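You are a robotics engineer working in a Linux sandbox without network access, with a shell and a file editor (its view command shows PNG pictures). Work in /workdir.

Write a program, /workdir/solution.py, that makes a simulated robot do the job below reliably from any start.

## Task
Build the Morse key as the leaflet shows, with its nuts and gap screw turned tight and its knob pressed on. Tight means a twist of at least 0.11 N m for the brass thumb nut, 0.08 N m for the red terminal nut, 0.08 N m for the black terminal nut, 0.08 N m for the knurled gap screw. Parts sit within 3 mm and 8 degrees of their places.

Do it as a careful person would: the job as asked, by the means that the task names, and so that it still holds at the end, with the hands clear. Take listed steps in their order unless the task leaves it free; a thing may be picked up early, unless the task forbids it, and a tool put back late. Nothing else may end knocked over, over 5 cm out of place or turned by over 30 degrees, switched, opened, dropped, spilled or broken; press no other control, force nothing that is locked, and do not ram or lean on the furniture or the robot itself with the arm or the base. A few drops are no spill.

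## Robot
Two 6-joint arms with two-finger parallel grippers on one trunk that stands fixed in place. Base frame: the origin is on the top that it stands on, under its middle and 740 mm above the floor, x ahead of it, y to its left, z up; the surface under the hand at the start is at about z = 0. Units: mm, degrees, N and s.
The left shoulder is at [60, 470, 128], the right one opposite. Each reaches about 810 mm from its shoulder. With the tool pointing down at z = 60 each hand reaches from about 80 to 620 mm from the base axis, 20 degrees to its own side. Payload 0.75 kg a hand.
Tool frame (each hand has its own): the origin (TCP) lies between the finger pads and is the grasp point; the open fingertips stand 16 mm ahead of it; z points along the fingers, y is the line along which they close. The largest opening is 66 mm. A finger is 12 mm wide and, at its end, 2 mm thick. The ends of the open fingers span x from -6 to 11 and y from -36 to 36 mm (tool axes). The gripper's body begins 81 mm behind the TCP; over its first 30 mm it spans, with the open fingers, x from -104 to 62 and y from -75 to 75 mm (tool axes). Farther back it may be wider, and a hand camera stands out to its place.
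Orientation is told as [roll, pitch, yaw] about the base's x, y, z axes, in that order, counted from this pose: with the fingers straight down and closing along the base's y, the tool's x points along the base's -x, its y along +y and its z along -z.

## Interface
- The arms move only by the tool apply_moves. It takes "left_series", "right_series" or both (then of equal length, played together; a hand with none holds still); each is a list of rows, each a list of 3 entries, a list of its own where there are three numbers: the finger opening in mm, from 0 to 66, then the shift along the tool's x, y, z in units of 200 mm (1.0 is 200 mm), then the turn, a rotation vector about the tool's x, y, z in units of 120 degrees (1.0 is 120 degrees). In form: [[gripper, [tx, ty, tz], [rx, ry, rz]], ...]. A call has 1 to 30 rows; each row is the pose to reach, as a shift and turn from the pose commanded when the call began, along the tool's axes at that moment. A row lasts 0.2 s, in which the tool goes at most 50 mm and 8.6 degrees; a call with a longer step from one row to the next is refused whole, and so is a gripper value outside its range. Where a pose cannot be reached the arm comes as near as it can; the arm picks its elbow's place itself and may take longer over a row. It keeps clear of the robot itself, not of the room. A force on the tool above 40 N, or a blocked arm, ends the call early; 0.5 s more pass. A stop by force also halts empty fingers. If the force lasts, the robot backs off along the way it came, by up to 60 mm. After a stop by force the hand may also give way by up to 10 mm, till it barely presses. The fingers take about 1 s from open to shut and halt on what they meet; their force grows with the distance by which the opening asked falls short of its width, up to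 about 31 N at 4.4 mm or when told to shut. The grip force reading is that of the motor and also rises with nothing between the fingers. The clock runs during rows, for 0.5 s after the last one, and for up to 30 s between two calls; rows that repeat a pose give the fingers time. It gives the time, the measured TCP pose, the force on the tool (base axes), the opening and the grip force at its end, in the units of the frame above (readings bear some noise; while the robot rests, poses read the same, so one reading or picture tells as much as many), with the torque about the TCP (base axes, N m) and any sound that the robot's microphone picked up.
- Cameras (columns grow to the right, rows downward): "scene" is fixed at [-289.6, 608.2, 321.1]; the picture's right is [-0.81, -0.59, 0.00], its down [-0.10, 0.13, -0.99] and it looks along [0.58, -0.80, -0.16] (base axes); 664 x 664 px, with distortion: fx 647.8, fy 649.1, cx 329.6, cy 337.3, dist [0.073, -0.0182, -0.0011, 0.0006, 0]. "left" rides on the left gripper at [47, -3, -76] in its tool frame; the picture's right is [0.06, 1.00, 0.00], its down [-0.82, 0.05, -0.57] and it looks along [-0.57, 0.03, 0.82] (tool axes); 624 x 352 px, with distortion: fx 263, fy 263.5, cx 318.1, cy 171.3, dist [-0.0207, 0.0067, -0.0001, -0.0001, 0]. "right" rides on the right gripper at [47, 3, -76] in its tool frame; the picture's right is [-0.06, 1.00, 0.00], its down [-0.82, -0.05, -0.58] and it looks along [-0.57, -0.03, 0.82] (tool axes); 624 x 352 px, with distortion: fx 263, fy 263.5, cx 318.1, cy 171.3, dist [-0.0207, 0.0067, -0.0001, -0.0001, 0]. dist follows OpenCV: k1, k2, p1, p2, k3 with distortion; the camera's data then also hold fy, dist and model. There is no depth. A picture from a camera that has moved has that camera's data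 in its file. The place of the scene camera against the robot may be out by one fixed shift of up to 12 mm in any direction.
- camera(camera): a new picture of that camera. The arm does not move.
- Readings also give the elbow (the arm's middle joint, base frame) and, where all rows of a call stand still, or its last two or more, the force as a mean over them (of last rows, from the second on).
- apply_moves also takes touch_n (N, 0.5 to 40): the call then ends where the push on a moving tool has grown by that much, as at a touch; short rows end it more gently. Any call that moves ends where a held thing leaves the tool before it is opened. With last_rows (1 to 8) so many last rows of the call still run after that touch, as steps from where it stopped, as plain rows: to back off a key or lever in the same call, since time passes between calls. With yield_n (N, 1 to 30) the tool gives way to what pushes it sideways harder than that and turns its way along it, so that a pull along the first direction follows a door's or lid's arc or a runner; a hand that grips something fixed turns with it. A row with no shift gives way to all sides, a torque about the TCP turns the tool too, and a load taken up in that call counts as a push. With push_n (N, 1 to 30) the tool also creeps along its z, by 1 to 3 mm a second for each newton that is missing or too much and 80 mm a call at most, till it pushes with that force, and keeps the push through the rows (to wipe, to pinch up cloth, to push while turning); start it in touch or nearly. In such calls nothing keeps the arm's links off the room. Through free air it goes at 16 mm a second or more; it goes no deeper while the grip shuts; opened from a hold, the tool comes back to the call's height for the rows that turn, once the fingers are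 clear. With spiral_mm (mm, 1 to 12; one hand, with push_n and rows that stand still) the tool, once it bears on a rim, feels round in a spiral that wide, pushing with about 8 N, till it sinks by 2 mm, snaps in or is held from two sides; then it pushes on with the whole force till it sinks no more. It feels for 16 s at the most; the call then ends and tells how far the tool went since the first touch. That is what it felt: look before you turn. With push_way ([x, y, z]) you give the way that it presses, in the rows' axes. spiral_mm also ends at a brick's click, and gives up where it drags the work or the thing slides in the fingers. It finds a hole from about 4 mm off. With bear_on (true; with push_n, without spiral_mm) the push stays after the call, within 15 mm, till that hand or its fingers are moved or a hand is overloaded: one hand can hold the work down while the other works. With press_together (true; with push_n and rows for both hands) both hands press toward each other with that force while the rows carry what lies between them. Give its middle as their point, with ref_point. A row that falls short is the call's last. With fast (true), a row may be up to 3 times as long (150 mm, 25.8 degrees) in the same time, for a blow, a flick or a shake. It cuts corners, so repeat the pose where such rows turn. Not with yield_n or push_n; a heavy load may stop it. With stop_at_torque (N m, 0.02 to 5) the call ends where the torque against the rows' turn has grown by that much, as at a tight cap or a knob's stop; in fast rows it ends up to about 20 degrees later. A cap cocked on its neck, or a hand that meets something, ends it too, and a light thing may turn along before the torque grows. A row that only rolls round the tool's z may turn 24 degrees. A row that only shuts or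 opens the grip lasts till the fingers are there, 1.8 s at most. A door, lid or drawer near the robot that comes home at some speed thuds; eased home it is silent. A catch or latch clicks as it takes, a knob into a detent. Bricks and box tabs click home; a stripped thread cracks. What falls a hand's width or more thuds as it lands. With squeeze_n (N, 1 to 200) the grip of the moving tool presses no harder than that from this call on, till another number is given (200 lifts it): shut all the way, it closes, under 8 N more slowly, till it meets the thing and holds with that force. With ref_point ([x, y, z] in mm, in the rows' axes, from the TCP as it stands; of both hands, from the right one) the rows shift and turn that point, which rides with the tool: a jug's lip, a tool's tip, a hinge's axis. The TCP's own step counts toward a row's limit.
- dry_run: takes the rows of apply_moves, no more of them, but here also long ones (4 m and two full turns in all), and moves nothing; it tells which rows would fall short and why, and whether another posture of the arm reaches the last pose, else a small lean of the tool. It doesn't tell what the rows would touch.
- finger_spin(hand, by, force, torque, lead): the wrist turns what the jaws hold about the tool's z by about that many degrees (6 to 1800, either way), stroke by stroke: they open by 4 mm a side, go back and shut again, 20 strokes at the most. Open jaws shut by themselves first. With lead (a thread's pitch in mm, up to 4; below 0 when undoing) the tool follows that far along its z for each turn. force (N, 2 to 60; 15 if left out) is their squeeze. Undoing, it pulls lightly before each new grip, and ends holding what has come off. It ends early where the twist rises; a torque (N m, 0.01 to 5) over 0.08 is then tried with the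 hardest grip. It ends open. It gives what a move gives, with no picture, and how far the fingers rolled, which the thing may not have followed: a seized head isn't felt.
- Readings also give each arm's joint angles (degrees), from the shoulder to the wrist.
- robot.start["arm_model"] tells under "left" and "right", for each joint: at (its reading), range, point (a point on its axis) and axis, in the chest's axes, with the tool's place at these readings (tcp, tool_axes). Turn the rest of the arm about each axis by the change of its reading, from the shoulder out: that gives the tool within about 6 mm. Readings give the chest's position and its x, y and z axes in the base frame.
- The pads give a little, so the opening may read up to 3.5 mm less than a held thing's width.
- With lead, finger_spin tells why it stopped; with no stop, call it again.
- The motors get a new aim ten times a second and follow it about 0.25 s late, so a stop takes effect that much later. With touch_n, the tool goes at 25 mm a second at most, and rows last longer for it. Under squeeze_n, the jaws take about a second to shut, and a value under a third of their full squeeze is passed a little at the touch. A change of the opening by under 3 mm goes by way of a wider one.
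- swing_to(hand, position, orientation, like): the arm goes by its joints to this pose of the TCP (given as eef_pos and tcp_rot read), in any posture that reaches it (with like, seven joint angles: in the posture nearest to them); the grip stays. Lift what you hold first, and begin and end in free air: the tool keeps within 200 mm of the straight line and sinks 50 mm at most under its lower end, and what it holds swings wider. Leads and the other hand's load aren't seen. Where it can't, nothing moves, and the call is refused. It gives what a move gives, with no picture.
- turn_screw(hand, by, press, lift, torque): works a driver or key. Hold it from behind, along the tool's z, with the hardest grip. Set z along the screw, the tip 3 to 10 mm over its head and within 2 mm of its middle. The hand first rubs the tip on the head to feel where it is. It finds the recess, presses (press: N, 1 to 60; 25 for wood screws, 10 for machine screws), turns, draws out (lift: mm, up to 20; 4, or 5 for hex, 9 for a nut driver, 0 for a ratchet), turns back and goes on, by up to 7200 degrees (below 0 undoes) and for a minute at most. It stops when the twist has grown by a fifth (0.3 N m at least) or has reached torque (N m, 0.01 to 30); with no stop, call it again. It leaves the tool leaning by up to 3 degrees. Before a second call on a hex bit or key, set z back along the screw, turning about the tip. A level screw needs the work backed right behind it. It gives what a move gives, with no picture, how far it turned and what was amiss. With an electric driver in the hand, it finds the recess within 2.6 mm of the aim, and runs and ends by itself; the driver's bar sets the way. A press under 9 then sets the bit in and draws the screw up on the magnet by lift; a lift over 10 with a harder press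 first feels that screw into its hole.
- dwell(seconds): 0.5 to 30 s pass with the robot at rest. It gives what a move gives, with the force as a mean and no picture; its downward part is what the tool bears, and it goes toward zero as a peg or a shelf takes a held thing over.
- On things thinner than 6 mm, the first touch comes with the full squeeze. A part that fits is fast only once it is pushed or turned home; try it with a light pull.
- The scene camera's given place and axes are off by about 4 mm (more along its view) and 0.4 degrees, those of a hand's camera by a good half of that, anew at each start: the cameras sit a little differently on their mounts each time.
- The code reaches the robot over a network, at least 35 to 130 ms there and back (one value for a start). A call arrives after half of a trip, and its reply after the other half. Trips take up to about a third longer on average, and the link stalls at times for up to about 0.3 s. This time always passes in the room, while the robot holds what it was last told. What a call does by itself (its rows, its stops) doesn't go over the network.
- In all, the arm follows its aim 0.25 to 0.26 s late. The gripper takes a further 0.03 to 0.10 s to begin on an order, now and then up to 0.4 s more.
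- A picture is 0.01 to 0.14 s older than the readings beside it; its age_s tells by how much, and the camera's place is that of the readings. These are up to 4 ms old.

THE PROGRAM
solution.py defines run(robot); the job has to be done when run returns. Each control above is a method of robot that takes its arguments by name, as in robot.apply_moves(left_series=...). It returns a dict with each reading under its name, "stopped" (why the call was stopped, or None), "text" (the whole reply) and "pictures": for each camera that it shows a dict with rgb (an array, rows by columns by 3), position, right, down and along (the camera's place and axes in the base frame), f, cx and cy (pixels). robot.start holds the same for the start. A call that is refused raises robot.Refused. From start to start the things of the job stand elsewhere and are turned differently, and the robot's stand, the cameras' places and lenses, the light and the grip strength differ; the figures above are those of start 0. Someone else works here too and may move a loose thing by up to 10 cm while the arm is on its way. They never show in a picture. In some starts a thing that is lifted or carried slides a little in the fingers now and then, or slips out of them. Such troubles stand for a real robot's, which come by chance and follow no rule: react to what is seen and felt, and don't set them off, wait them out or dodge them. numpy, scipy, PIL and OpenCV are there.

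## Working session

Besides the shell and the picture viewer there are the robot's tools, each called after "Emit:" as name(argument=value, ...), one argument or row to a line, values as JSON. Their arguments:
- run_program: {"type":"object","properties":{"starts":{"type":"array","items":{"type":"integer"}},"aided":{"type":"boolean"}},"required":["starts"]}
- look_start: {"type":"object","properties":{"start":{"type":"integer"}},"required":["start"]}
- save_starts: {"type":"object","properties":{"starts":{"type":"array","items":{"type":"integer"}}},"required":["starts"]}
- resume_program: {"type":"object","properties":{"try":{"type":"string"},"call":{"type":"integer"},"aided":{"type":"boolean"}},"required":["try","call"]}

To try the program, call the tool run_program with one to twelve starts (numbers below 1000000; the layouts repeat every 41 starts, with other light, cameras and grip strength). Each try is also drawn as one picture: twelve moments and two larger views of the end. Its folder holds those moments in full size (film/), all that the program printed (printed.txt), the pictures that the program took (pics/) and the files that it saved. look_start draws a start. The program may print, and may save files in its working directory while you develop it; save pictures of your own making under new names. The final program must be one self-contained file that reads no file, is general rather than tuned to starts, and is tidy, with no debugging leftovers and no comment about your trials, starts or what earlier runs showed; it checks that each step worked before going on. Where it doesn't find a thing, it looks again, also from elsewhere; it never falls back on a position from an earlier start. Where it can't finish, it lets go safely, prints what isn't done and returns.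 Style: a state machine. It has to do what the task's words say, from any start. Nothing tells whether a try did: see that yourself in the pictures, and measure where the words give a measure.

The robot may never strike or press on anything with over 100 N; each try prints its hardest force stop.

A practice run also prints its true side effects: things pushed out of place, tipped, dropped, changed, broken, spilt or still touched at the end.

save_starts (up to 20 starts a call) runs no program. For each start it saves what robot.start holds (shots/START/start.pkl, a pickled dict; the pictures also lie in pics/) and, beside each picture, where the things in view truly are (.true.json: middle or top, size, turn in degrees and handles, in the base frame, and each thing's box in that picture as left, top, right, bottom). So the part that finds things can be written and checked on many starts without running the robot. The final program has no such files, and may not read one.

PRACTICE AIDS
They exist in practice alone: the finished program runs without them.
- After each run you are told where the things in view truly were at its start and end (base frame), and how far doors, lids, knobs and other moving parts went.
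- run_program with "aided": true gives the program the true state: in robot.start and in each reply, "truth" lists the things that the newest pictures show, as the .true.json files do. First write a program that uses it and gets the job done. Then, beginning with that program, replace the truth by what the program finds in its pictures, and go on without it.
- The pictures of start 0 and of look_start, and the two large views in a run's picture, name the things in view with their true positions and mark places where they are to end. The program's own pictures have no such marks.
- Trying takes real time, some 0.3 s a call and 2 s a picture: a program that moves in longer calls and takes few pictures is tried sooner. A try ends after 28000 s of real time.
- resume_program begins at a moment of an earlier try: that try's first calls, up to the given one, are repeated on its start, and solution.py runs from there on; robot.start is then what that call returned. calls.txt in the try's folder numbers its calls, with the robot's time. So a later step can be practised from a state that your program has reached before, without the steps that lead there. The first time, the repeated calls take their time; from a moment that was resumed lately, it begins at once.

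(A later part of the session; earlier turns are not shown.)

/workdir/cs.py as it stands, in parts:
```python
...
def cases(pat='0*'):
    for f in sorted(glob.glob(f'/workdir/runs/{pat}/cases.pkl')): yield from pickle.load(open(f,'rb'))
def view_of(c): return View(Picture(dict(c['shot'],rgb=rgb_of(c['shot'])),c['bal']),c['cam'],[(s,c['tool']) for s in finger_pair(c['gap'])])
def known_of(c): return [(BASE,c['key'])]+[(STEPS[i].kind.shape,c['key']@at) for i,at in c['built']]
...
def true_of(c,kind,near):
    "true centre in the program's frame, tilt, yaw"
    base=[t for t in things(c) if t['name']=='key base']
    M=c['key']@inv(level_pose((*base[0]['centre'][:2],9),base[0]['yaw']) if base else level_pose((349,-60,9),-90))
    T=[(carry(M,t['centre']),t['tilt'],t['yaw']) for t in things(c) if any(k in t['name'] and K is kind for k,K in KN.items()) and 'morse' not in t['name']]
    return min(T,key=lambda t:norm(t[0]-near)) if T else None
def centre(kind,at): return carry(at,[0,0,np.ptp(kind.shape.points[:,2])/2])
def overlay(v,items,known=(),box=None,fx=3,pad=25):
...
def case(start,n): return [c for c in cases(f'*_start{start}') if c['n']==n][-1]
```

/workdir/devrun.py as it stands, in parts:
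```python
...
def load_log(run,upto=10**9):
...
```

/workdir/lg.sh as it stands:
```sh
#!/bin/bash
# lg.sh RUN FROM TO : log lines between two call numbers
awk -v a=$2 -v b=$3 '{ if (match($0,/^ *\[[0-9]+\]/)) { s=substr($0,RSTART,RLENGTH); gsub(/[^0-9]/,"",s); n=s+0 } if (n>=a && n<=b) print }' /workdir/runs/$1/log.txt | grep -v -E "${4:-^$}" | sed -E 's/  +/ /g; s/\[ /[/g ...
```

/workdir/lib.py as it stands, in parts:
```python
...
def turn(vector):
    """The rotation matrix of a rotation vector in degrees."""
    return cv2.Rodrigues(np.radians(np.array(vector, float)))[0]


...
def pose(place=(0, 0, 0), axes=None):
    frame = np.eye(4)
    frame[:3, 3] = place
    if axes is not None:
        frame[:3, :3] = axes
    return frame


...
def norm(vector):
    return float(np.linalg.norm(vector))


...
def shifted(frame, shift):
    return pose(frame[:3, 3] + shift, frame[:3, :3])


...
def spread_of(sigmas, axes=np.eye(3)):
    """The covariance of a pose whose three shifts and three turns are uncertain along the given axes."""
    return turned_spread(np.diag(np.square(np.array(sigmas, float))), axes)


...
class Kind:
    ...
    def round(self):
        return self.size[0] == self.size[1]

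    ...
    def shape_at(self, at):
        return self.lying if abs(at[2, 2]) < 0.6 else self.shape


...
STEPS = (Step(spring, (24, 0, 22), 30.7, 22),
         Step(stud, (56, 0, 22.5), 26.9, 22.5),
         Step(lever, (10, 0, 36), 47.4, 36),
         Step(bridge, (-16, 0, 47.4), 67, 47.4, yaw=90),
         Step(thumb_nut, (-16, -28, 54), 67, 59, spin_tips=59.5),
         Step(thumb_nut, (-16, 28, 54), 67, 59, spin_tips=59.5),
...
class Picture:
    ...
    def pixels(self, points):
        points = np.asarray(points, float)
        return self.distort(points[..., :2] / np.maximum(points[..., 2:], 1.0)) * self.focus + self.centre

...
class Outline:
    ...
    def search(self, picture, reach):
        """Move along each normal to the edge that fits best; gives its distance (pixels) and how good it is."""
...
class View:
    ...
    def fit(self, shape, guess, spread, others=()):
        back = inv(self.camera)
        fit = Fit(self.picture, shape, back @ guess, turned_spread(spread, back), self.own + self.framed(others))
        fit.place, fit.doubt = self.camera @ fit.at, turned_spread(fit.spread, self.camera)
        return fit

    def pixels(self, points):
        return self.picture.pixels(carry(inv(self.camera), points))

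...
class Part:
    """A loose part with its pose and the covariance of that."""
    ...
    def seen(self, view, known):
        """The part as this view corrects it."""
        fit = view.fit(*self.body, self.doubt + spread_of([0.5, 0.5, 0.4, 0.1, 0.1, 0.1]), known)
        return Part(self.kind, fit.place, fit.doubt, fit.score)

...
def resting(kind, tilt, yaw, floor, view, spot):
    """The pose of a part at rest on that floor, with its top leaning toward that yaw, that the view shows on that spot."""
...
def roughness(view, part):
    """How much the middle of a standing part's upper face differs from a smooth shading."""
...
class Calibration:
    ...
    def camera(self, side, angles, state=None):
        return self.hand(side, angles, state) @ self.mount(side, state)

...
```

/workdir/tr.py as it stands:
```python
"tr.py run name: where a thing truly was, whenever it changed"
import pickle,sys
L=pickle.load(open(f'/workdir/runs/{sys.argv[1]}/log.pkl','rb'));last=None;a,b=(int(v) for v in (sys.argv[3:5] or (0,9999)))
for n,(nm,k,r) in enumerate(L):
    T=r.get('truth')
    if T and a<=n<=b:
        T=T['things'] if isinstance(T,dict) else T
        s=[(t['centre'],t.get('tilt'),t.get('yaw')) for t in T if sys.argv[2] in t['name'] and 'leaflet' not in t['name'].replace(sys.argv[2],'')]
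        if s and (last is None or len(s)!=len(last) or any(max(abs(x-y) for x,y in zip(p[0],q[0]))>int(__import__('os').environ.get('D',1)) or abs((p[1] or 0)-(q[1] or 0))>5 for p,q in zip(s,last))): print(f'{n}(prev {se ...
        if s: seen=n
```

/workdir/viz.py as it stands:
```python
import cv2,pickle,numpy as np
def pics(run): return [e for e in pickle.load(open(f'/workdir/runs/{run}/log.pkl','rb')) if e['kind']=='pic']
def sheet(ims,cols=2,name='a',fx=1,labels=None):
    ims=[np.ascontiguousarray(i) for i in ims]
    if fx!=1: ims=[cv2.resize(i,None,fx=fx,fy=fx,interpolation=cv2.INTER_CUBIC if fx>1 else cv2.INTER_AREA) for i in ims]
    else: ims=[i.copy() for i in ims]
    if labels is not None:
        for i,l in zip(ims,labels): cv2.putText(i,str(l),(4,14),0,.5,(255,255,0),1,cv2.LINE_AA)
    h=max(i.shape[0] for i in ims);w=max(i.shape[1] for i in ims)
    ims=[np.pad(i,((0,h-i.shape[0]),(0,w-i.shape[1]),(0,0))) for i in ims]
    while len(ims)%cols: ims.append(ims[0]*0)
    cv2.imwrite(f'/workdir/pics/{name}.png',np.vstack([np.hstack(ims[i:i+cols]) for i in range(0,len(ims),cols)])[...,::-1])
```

View /workdir/pics/a.png

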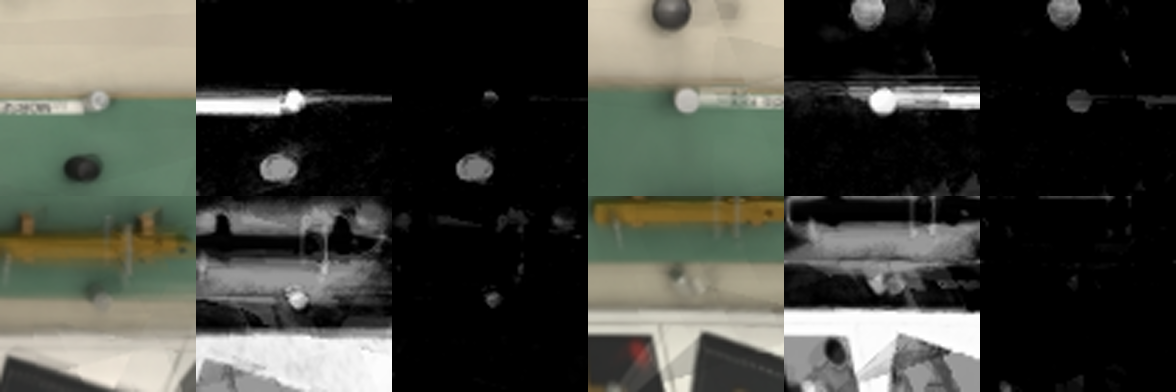

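```bash
cd /workdir; export OMP_NUM_THREADS=1 OPENBLAS_NUM_THREADS=1
python3 - <<'E'
from cs import *
import viz
ims=[]
for n in(524,526,529,531,533,536):
    c=case(108,n)
    v=view_of(c);t=true_of(c,gap_screw,np.array([142,-18,16.]))[0];R=[]
    for tilt,fl in((0,0),(180,0),(90,0)):
        best=max((Part(gap_screw,resting(gap_screw,tilt,yaw,fl,v,t*[1,1,0]+[0,0,9]),spread_of([3,3,1,1,1,12 if tilt==90 else .1])).seen(v,known_of(c)) for yaw in(range(0,360,30) if tilt==90 else [0])),key=lambda p:p.score);R.append(best)
    print(n,[round(p.score,1) for p in R]);ims.append(overlay(v,[(*R[1].body,(255,0,255))],fx=3,pad=12))
viz.sheet(ims,6)
E
```

```text
524 [np.float64(2.8), np.float64(4.5), np.float64(7.3)]
526 [np.float64(-3.5), np.float64(21.0), np.float64(7.0)]
529 [np.float64(5.4), np.float64(6.7), np.float64(7.0)]
531 [np.float64(-0.2), np.float64(6.3), np.float64(8.3)]
533 [np.float64(-1.2), np.float64(16.8), np.float64(5.6)]
536 [np.float64(5.6), np.float64(8.6), np.float64(6.5)]
```

View /workdir/pics/a.png

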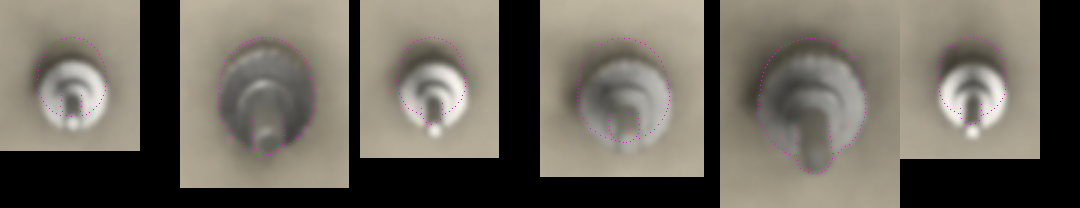

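```bash
cd /workdir; export OMP_NUM_THREADS=1 OPENBLAS_NUM_THREADS=1
python3 - <<'E'
from cs import *
from devrun import load_log
import re
for run,ns in(('030_start108',(551,552,553,554,555)),('030_start84',(205,206,207)),('030_start92',(217,218,219,220))):
    L=load_log(run);print(run)
    for n in ns:
        if n>=len(L): continue
        nm,k,r=L[n];side='right' if 'right_series' in k or k.get('hand')=='right' else 'left'
        S=k.get(side+'_series',[]);print(n,nm,len(S),side,np.array(r.get(side+'_joint angles',[0])),r.get(side+'_eef_pos'),'|',' '.join(l for l in r['text'].splitlines() if re.search('reach|stop|short|limit',l))[:420])
E
W=170 N=12 ./lg.sh 030_start92 205 222 'base |seen'; sed -n 214,222p runs/030_start92/calls.txt | cut -c1-200
```

```text
030_start108
551 apply_moves 3 right [ 77.8  59.9   0.   37.6 -22.8 116.  -12.1] [229.0, -16.7, 35.3] | 
552 apply_moves 1 right [ 79.1  59.9   0.   38.1 -22.  115.4 -11.6] [216.7, -12.8, 31.3] | 
553 apply_moves 7 right [ 78.5  58.7   0.   29.6 -23.8 124.1 -16.4] [220.6, -12.9, 86.6] | 
554 apply_moves 14 right [ 78.5  54.1   0.   33.7 -24.  125.4 -17. ] [217.8, -24.7, 113.8] | right hand out of reach, approached as far as the arm can: row 1 (row 1: joint 5 at its end (1 is at the shoulder); short by 11.0 mm and 1.0 degrees)
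555 apply_moves 8 right [ 78.5  51.4   0.   34.1 -24.2 125.9 -17.3] [217.7, -26.8, 136.2] | right hand out of reach, approached as far as the arm can: row 3 (row 3: joint 5 at its end (1 is at the shoulder); short by 11.0 mm and 0.0 degrees)
030_start84
205 apply_moves 1 left [ 87.8  37.5   0.   84.1 -49.3  66.5 -66.6] [217.6, -14.8, 29.1] | 
206 apply_moves 1 left [ 87.8  37.5   0.   84.1 -49.3  66.5 -66.6] [217.6, -14.8, 29.0] | 
207 apply_moves 1 left [ 87.8  37.5   0.   84.1 -49.3  66.4 -66.6] [217.7, -14.8, 28.8] | left hand out of reach, approached as far as the arm can: row 1 (row 1: the arm would meet the robot's body; short by 4.0 mm and 0.0 degrees)
030_start92
217 camera 0 left [0] None | 
218 apply_moves 1 left [  63.2   61.7    0.    14.1   -6.4  101.6 -118.6] [345.8, -49.2, 93.5] | 
219 apply_moves 1 left [  63.2   62.     0.    13.2   -6.3  101.9 -118.6] [346.0, -49.7, 94.4] | 
220 apply_moves 3 left [  63.2   62.     0.    13.2   -6.3  101.9 -118.6] [346.0, -49.8, 94.3] | 
 [205] bear_down x1 miss [0.2 -0. 4.7] P-2 lead -3 tilt 1.4 l17
 [209] bear_down x4 miss [-4.4 0.6 0.4] P4 lead -7 tilt 0.8 l29
bridge: it didn't go in
 push -2 z 73.3 P-2 lead -2 tilt 1.3
[211] t=291 bridge: INSERT
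 [216] settle x3 miss [-0. -0.1 0.9] P-1 lead 4 tilt 0.1 l11
 [219] settle x2 miss [0.1 -0.3 1.5] P-2 lead 1 tilt 0.7 l11
bridge: a move ended early (row 1 steps farther than a row can; nothing moved)
[220] t=299 bridge: RECOVER
 [221] shut gap 23.6
[222] t=302 bridge: INSERT
214 295.1 s apply_moves
215 295.9 s apply_moves
216 296.6 s apply_moves
217 296.7 s camera
218 297.9 s apply_moves
219 298.7 s apply_moves
220 300.1 s apply_moves
221 302.3 s apply_moves
222 304.5 s apply_moves
```

```bash
cd /workdir; F='base |identify|sightings|push|lever q'; W=150 N=30 ./lg.sh 030_start119 270 330 "$F"; echo; W=150 N=22 ./lg.sh 030_start119 774 796 "$F"; echo;  W=150 N=20 ./lg.sh 030_start98 745 777 "$F"
```

```text
 [272] settle x3 miss [-0.3 -0.1 -0.5] P0 lead 5 tilt 0.8 l117
 [274] settle x2 miss [0. -0.7 0.1] P-1 lead 4 tilt 0.8 l117
 [275] shut gap 16.8
 [276] seen s-6 q0.13 c [346.2 238.9 7.3] tilt 1 true [343, 234, 9] z0 -3.0 tilt 24 yaw 67.0
 [276] seen s9 q0.26 c [346.3 239.8 13.1] tilt 13 true [343, 234, 9] z0 -3.0 tilt 24 yaw 67.0
[277] t=419 brass thumb nut: INSERT
 [279] seen s15 q0.28 c [322.2 -44.3 107.8] tilt 1 key [-14.4 -29.3 91.9] true [317, -46, 104] z0 95.0 tilt 11 yaw -22.0
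 [279] seen s15 q0.29 c [321.9 -44.3 107.1] tilt 1 key [-14.4 -29.8 91.3] true [317, -46, 104] z0 95.0 tilt 11 yaw -22.0
 [282] settle x3 miss [-0.5 -0.2 -0.9] P-0 lead 6 tilt 0.4 l34
 [283] seen s7 q0.23 c [324.1 -42.5 91.4] tilt 1 key [-16.4 -27.5 75.5] true [319, -44, 88] z0 79.0 tilt 11 yaw -22.0
 [283] seen s5 q0.22 c [324.7 -42.3 92.5] tilt 1 key [-16.6 -27. 76.6] true [319, -44, 88] z0 79.0 tilt 11 yaw -22.0
 [290] settle x7 miss [-1.5 0.3 -0.8] P8 lead 7 tilt 0.5 l35
 [290] bear_down x0 miss [-1.5 0.3 -3.8] P8 lead 7 tilt 0.5 l35
 [290] bear_down x0 miss [-1.5 0.3 -11.8] P8 lead 7 tilt 0.5 l35
 stir 1.5 h 70.9 P8 lead 7 tilt 0.3
 [291] bear_down x0 miss [-1.2 0.3 -11.9] P8 lead 7 tilt 0.3 l35
 stir 2.3 h 71.2 P-3 lead 8 tilt 0.4
 [293] bear_down x1 miss [-0.5 0.4 -12. ] P5 lead 10 tilt 0.5 l35
 stir 3.2 h 70.7 P-2 lead 10 tilt 0.3
 [298] bear_down x4 miss [4. -1.8 1.6] P4 lead 8 tilt 1.7 l38
brass thumb nut: it didn't go in
[300] t=450 brass thumb nut: INSERT
 [302] seen s-16 q0.05 c [323.1 -43.8 104.7] tilt 0 key [-14.9 -28.2 88.9] true [316, -47, 106] z0 92.0 tilt 67 yaw -35.0
 [302] seen s-2 q0.17 c [319.6 -44.5 104.3] tilt 9 key [-14.5 -30.6 88.6] true [316, -47, 106] z0 92.0 tilt 67 yaw -35.0
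 [304] settle x2 miss [0.7 -0.5 3.9] P-6 lead -4 tilt 1.2 l27
 [305] seen s-16 q0.05 c [322.5 -42. 87.3] tilt 1 key [-16.8 -28.8 71.4] true [315, -45, 89] z0 75.0 tilt 67 yaw -36.0
 [305] seen s-8 q0.12 c [319.6 -42.8 87.6] tilt 7 key [-16.2 -30.9 71.8] true [315, -45, 89] z0 75.0 tilt 67 yaw -36.0
 [309] settle x4 miss [-0.2 0.3 1.9] P-1 lead -2 tilt 1.2 l27
 [310] bear_down x1 miss [2.1 -0.7 6.8] P-4 lead -8 tilt 2.0 l29
 [316] bear_down x6 miss [1.5 0. 1.4] P4 lead 3 tilt 1.3 l31

 [774] settle x2 miss [-0.4 0.3 -0.9] P0 lead -2 tilt 0.6 r92
 [775] settle x1 miss [0.6 -0.3 0.2] P-1 lead -3 tilt 1.0 r92
 [776] shut gap 41.8
 [777] seen s33 q0.51 c [444.9 -237.9 20.5] tilt 1 true [444, -238, 21] z0 19.0 tilt 0 yaw -90.0
 [777] seen s32 q0.51 c [444.8 -237.9 20.7] tilt 3 true [444, -238, 21] z0 19.0 tilt 0 yaw -90.0
[778] t=1184 finger disc: INSERT
 [780] seen s49 q0.28 c [352. -132.2 91. ] tilt 2 key [74. 0.8 80.1] true [350, -133, 91] z0 88.0 tilt 1 yaw 164.0
 [780] seen s52 q0.29 c [352. -132.3 91.4] tilt 3 key [74.1 0.8 80.5] true [350, -133, 91] z0 88.0 tilt 1 yaw 164.0
 [782] settle x2 miss [0.5 -0.2 1.6] P-1 lead -5 tilt 1.2 r87
 [783] seen s45 q0.27 c [350.8 -129.2 79.3] tilt 1 key [71.1 -0.4 68.4] true [349, -130, 79] z0 76.0 tilt 2 yaw 164.0
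 [783] seen s51 q0.29 c [351. -129.6 78.9] tilt 2 key [71.4 -0.2 68. ] true [349, -130, 79] z0 76.0 tilt 2 yaw 164.0
 [786] settle x3 miss [-0.1 0.1 -0.4] P-2 lead -5 tilt 1.5 r87
 [790] bear_down x4 miss [-1.8 -0.3 1.5] P1 lead -2 tilt 1.7 r88
 [791] bear_down x1 miss [-1.5 -0.2 -14.7] P4 lead 1 tilt 1.6 r88
 stir 1.5 h 59.9 P5 lead 1 tilt 1.9
 [792] bear_down x0 miss [-2. -0.9 -14.2] P5 lead 1 tilt 1.9 r88
 stir 2.3 h 59.4 P2 lead 0 tilt 1.6
 [794] bear_down x1 miss [-2. 0.1 -13.6] P8 lead 3 tilt 1.6 r88
 stir 3.2 h 58.8 P6 lead 3 tilt 1.7
 [795] bear_down x0 miss [-2. -0.1 -13.1] P6 lead 3 tilt 1.7 r88
finger disc: it didn't go in

 [745] seen s9 q0.50 c [55.4 -139.7 8. ] tilt 0 true [59, -139, 9] z0 0.0 tilt 0 yaw 176.0
 [747] seen s1 q0.31 c [55.4 -139.3 7.6] tilt 0 true [59, -139, 9] z0 0.0 tilt 0 yaw 176.0
 [747] seen s-6 q0.18 c [54.6 -140. 6.8] tilt 179 true [59, -139, 9] z0 0.0 tilt 0 yaw 176.0
 [750] settle x3 miss [0.5 0.8 -0.2] P-1 lead -1 tilt 0.6 r112
 [751] settle x1 miss [0.3 0.5 -0.9] P-1 lead -2 tilt 0.6 r112
 [752] shut gap 16.3
 [753] seen s7 q0.33 c [55.1 -139.4 7.8] tilt 1 true [59, -139, 9] z0 0.0 tilt 0 yaw 175.0
 [753] seen s7 q0.36 c [55.3 -139.1 6.8] tilt 0 true [59, -139, 9] z0 0.0 tilt 0 yaw 175.0
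[754] t=1084 black terminal nut: INSERT
 [757] seen s20 q0.31 c [376.2 22.5 71.4] tilt 1 key [-83.2 30.6 53.9] true [380, 24, 71] z0 62.0 tilt 0 yaw -20.0
 [757] seen s20 q0.30 c [376.2 22.5 71.5] tilt 1 key [-83.2 30.6 54.1] true [380, 24, 71] z0 62.0 tilt 0 yaw -20.0
 [761] settle x4 miss [-0.2 0.3 3.5] P-3 lead -10 tilt 1.0 r55
 [762] seen s16 q0.21 c [377.8 23.1 61.9] tilt 1 key [-83.8 32.2 44.5] true [381, 24, 61] z0 53.0 tilt 1 yaw -20.0
 [762] seen s17 q0.21 c [377.9 23.2 62.2] tilt 1 key [-83.9 32.3 44.8] true [381, 24, 61] z0 53.0 tilt 1 yaw -20.0
 [769] settle x7 miss [0.9 -0.5 1.2] P-3 lead -9 tilt 0.9 r56
 [772] bear_down x3 miss [-1.7 -1.5 -0.7] P4 lead -4 tilt 0.7 r56
 [772] bear_down x0 miss [-1.7 -1.5 -8.2] P4 lead -4 tilt 0.7 r56
 stir 1.5 h 40.6 P6 lead -4 tilt 0.7
 [773] bear_down x0 miss [-2.6 -2.3 -8.3] P6 lead -4 tilt 0.7 r56
 stir 2.3 h 40.5 P-0 lead -4 tilt 1.0
```

```bash
cd /workdir; export OMP_NUM_THREADS=1; F='base |identify|sightings|settle'; W=150 N=22 ./lg.sh 030_start95 738 770 "$F"; python3 - <<'E'
from cs import *
from devrun import load_log
for s in(83,92,95,98,119):
    L=load_log(f'030_start{s}');T=[r['truth'] for _,_,r in L if r.get('truth')][-1];T=T['things'] if isinstance(T,dict) else T
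    print(s,[(t['name'][-6:],t['foot_top_z']) for t in T if any(k in t['name'] for k in('lever','disc','knob','gap','stud','spring'))])
E
ls runs/030_start95 | grep -v -E "^(v0|v1|ck_)"; tail -5 runs/030_start95/printed.txt | cut -c1-600
```

```text
 [740] bear_down x2 miss [-0.5 0.6 1.8] P-1 lead -4 tilt 1.2 r88
 [743] bear_down x3 miss [-1.6 0.7 -3.3] P5 lead -1 tilt 1.3 r88
 stir 1.5 h 53.3 P2 lead -2 tilt 1.3
 [745] bear_down x1 miss [-1.2 0.9 -2. ] P5 lead 1 tilt 1.3 r89
 push -2 z 89.4 P2 lead -6 tilt 1.3
[748] t=1094 knob: CHECK
 lever q0.47 n190 [10. -0.1 36. ] [0. 0. 0.2]
 [749] seen s30 q0.33 c [346.5 -130.4 74.6] tilt 1 key [70.3 1.2 51.7] true [351, -130, 74] z0 60.0 tilt 0 yaw -120.0
 [749] seen s31 q0.33 c [346.4 -131.4 77.4] tilt 6 key [70.2 0.3 54.5] true [351, -130, 74] z0 60.0 tilt 0 yaw -120.0
[749] t=1094 knob: PRESS
 lever q0.44 n194 [10. -0.1 36. ] [0. 0. 0.2]
 [752] shut gap 0.1
 [760] bear_down x2 miss [-0.4 1.3 -8.1] P4 lead -3 tilt 0.4 r87
 push 6 z 103.0 P4 lead 2 tilt 0.5
 ## heard: snap
 push 8 z 102.0 P8 lead 3 tilt 0.6
 push 0 z 102.1 P2 lead -4 tilt 0.6
[765] t=1111 knob: CHECK
 lever q0.50 n185 [10. -0.1 36. ] [0. 0. 0.2]
 [766] seen s23 q0.28 c [346.4 -131.3 75.2] tilt 2 key [71.1 1. 52.2] true [350, -130, 73] z0 59.0 tilt 0 yaw -120.0
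 [766] seen s30 q0.34 c [346.3 -131.6 76.6] tilt 5 key [70.7 0.6 53.7] true [350, -130, 73] z0 59.0 tilt 0 yaw -120.0
[766] t=1111 knob: NEXT
83 [('t stud', [31.0, 44.0]), ('spring', [31.0, 45.0]), (' lever', [45.0, 72.0]), ('r disc', [55.0, 59.0]), (' screw', [39.0, 71.0]), ('y knob', [59.0, 87.0])]
92 [('t stud', [31.0, 44.0]), ('spring', [31.0, 45.0]), (' lever', [45.0, 72.0]), ('r disc', [55.0, 59.0]), (' screw', [39.0, 71.0]), ('y knob', [59.0, 87.0])]
95 [('t stud', [31.0, 48.0]), ('spring', [31.0, 45.0]), (' lever', [45.0, 72.0]), ('r disc', [56.0, 60.0]), (' screw', [38.0, 70.0]), ('y knob', [60.0, 88.0])]
98 [('t stud', [31.0, 44.0]), ('spring', [31.0, 45.0]), (' lever', [45.0, 72.0]), ('r disc', [55.0, 59.0]), (' screw', [39.0, 71.0]), ('y knob', [59.0, 87.0])]
119 [('t stud', [31.0, 44.0]), ('spring', [31.0, 45.0]), (' lever', [45.0, 72.0]), ('r disc', [55.0, 59.0]), (' screw', [39.0, 71.0]), ('y knob', [59.0, 87.0])]
calls.txt
cases.pkl
film
film.png
log.pkl
log.txt
pics
printed.txt
solution.py
sum.txt
sv.pkl
left 0
```

```bash
cd /workdir; export OMP_NUM_THREADS=1; python3 tr.py 030_start95 'stud' | tail -8 | cut -c1-200; F='base |identify|sightings'; W=150 N=40 ./lg.sh 030_start95 184 250 "$F" | grep -v "seen s.*true \[26"
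```

```text
221(prev 220) [([348, -115, 52], 91, 90)]
223(prev 222) [([348, -116, 50], 91, 90)]
224(prev 223) [([348, -115, 47], 91, 90)]
227(prev 226) [([348, -116, 45], 91, 90)]
229(prev 228) [([348, -114, 45], 91, 90)]
231(prev 230) [([348, -115, 43], 91, 90)]
233(prev 232) [([348, -116, 40], 91, 90)]
711(prev 710) [([349, -116, 38], 90, 90)]
 [186] settle x2 miss [0.1 0.2 -1. ] P-0 lead 5 tilt 0.3 r83
 [187] settle x1 miss [-0.2 0.1 -1. ] P-0 lead 5 tilt 0.3 r83
 [188] shut gap 11.7
 [189] seen s6 q0.12 c [266.7 13.6 15.1] tilt 89 true [271, 13, 15] z0 7.0 tilt 90 yaw -30.0
 [189] seen s15 q0.22 c [267.2 13.9 15.4] tilt 84 true [271, 13, 15] z0 7.0 tilt 90 yaw -30.0
[190] t=302 contact stud: SET_DOWN
 set down at [258. 18. 15.5] tilt 90 lean 6 cost 3.4 [70. 39. 69. -6. 67. 74.]
 [194] settle x3 miss [-0.2 0.8 -0.2] P-0 lead 4 tilt 0.2 r70
 [197] bear_down x3 miss [-0.1 -0.1 -0.7] P7 lead 9 tilt 0.4 r70
 push -2 z 28.1 P-1 lead 1 tilt 0.6
[200] t=314 contact stud: SEEK
[203] t=321 contact stud: GRASP
 plan right yaw -60 lean 6 grip 6 open 29 cost 0.5 joints [65. 37. 72. 5. 65. 125.] 0.5s
 [211] settle x3 miss [-0.6 0.8 -0.1] P-0 lead 4 tilt 0.7 r73
 [213] settle x2 miss [0.1 0.5 -0.7] P-0 lead 4 tilt 0.8 r73
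 [214] shut gap 14.2
[216] t=341 contact stud: INSERT
 [219] seen s-6 q0.11 c [345.5 -113.9 67.6] tilt 0 key [53.8 0.3 52.1] true [349, -113, 68] z0 59.0 tilt 91 yaw 90.0
 [219] seen s-6 q0.12 c [345.1 -113.3 66.6] tilt 1 key [53.2 -0.1 51.1] true [349, -113, 68] z0 59.0 tilt 91 yaw 90.0
 [222] settle x3 miss [-0.1 0.7 0.3] P1 lead 4 tilt 0.6 r87
 [223] seen s-4 q0.15 c [344.6 -116.9 50.2] tilt 1 key [56.8 -0.5 34.7] true [348, -116, 50] z0 41.0 tilt 91 yaw 90.0
 [223] seen s-1 q0.18 c [344.3 -116.4 48.7] tilt 2 key [56.5 -0.8 33.2] true [348, -116, 50] z0 41.0 tilt 91 yaw 90.0
 [230] settle x7 miss [0.5 -0.7 2. ] P-1 lead 2 tilt 0.8 r87
 [233] bear_down x3 miss [0.2 1.2 2.5] P-1 lead 4 tilt 0.4 r87
 [235] bear_down x2 miss [-0.4 1.2 -0.9] P9 lead 9 tilt 0.5 r87
 push -2 z 52.4 P-3 lead 1 tilt 0.4
[238] t=364 contact stud: CHECK
 [239] seen s6 q0.45 c [345.3 -117.2 37.8] tilt 1 key [56.9 -0.5 22.3] true [348, -116, 39] z0 31.0 tilt 92 yaw 89.0
 [239] seen s7 q0.44 c [345.2 -117.5 38.5] tilt 3 key [57.2 -0.9 23. ] true [348, -116, 39] z0 31.0 tilt 92 yaw 89.0
[239] t=364 contact stud: NEXT
contact stud: done
[239] t=364 lever: SEEK
[241] t=369 lever: GRASP
 plan right yaw -90 lean 6 grip 6 open 29 cost 0.6 joints [42. 50. 48. 5. 76. 133.] 0.0s
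```

```bash
cd /workdir; export OMP_NUM_THREADS=1 OPENBLAS_NUM_THREADS=1
cat > t13.py <<'E'
from cs import *
import viz,sys
K=getattr(lib,sys.argv[1]);ims=[];lab=[]
for c in cases():
    if STEPS[c['step']].kind is not K or c['held']: continue
    v=view_of(c);t=true_of(c,K,c['hand'][:3,3])
    if t is None or norm((t[0]-c['hand'][:3,3])[:2])>70: continue
    if c['fits'] and norm(centre(K,c['fits'][0][2])-t[0])<8: t=(t[0]*[0,0,1]+centre(K,c['fits'][0][2])*[1,1,0],*t[1:])
    fl=t[0][2]-6.5;R=[]
    for tilt in(0,90):
        fits=[]
        for yaw in(range(0,360,30) if tilt else [0]):
            at=pose(axes=turn([0,0,yaw])@turn([0,tilt,0]));at=shifted(at,t[0]-centre(K,at))
            fits.append(v.fit(K.shape_at(at),at,spread_of([2,2,1,1,1,12 if tilt else .1]),known_of(c)))
        R.append(max(fits,key=lambda f:f.score))
    d=norm(t[0]-v.camera[:3,3]);p=Part(K,R[0].place,None)
    print(c['run'][9:],c['n'],c['state'][:3],f'd{d:.0f} tilt {t[1]:3d} | up s{R[0].score:.0f} q{R[0].quality:.2f} r{roughness(v,p):.2f} | ly s{R[1].score:.0f} q{R[1].quality:.2f}')
    if d<135 or c['state']=='CHECK': ims.append(cv2.resize(overlay(v,[],box=[*(v.pixels(t[0])-26),*(v.pixels(t[0])+26)]),(150,150)));lab.append(f"{c['run'][9:]}:{c['n']}")
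viz.sheet(ims,8,labels=lab)
E
python3 t13.py stud | cut -c1-70 | paste - - | column -t -s$'\t'
```

```text
bash: column: command not found
```

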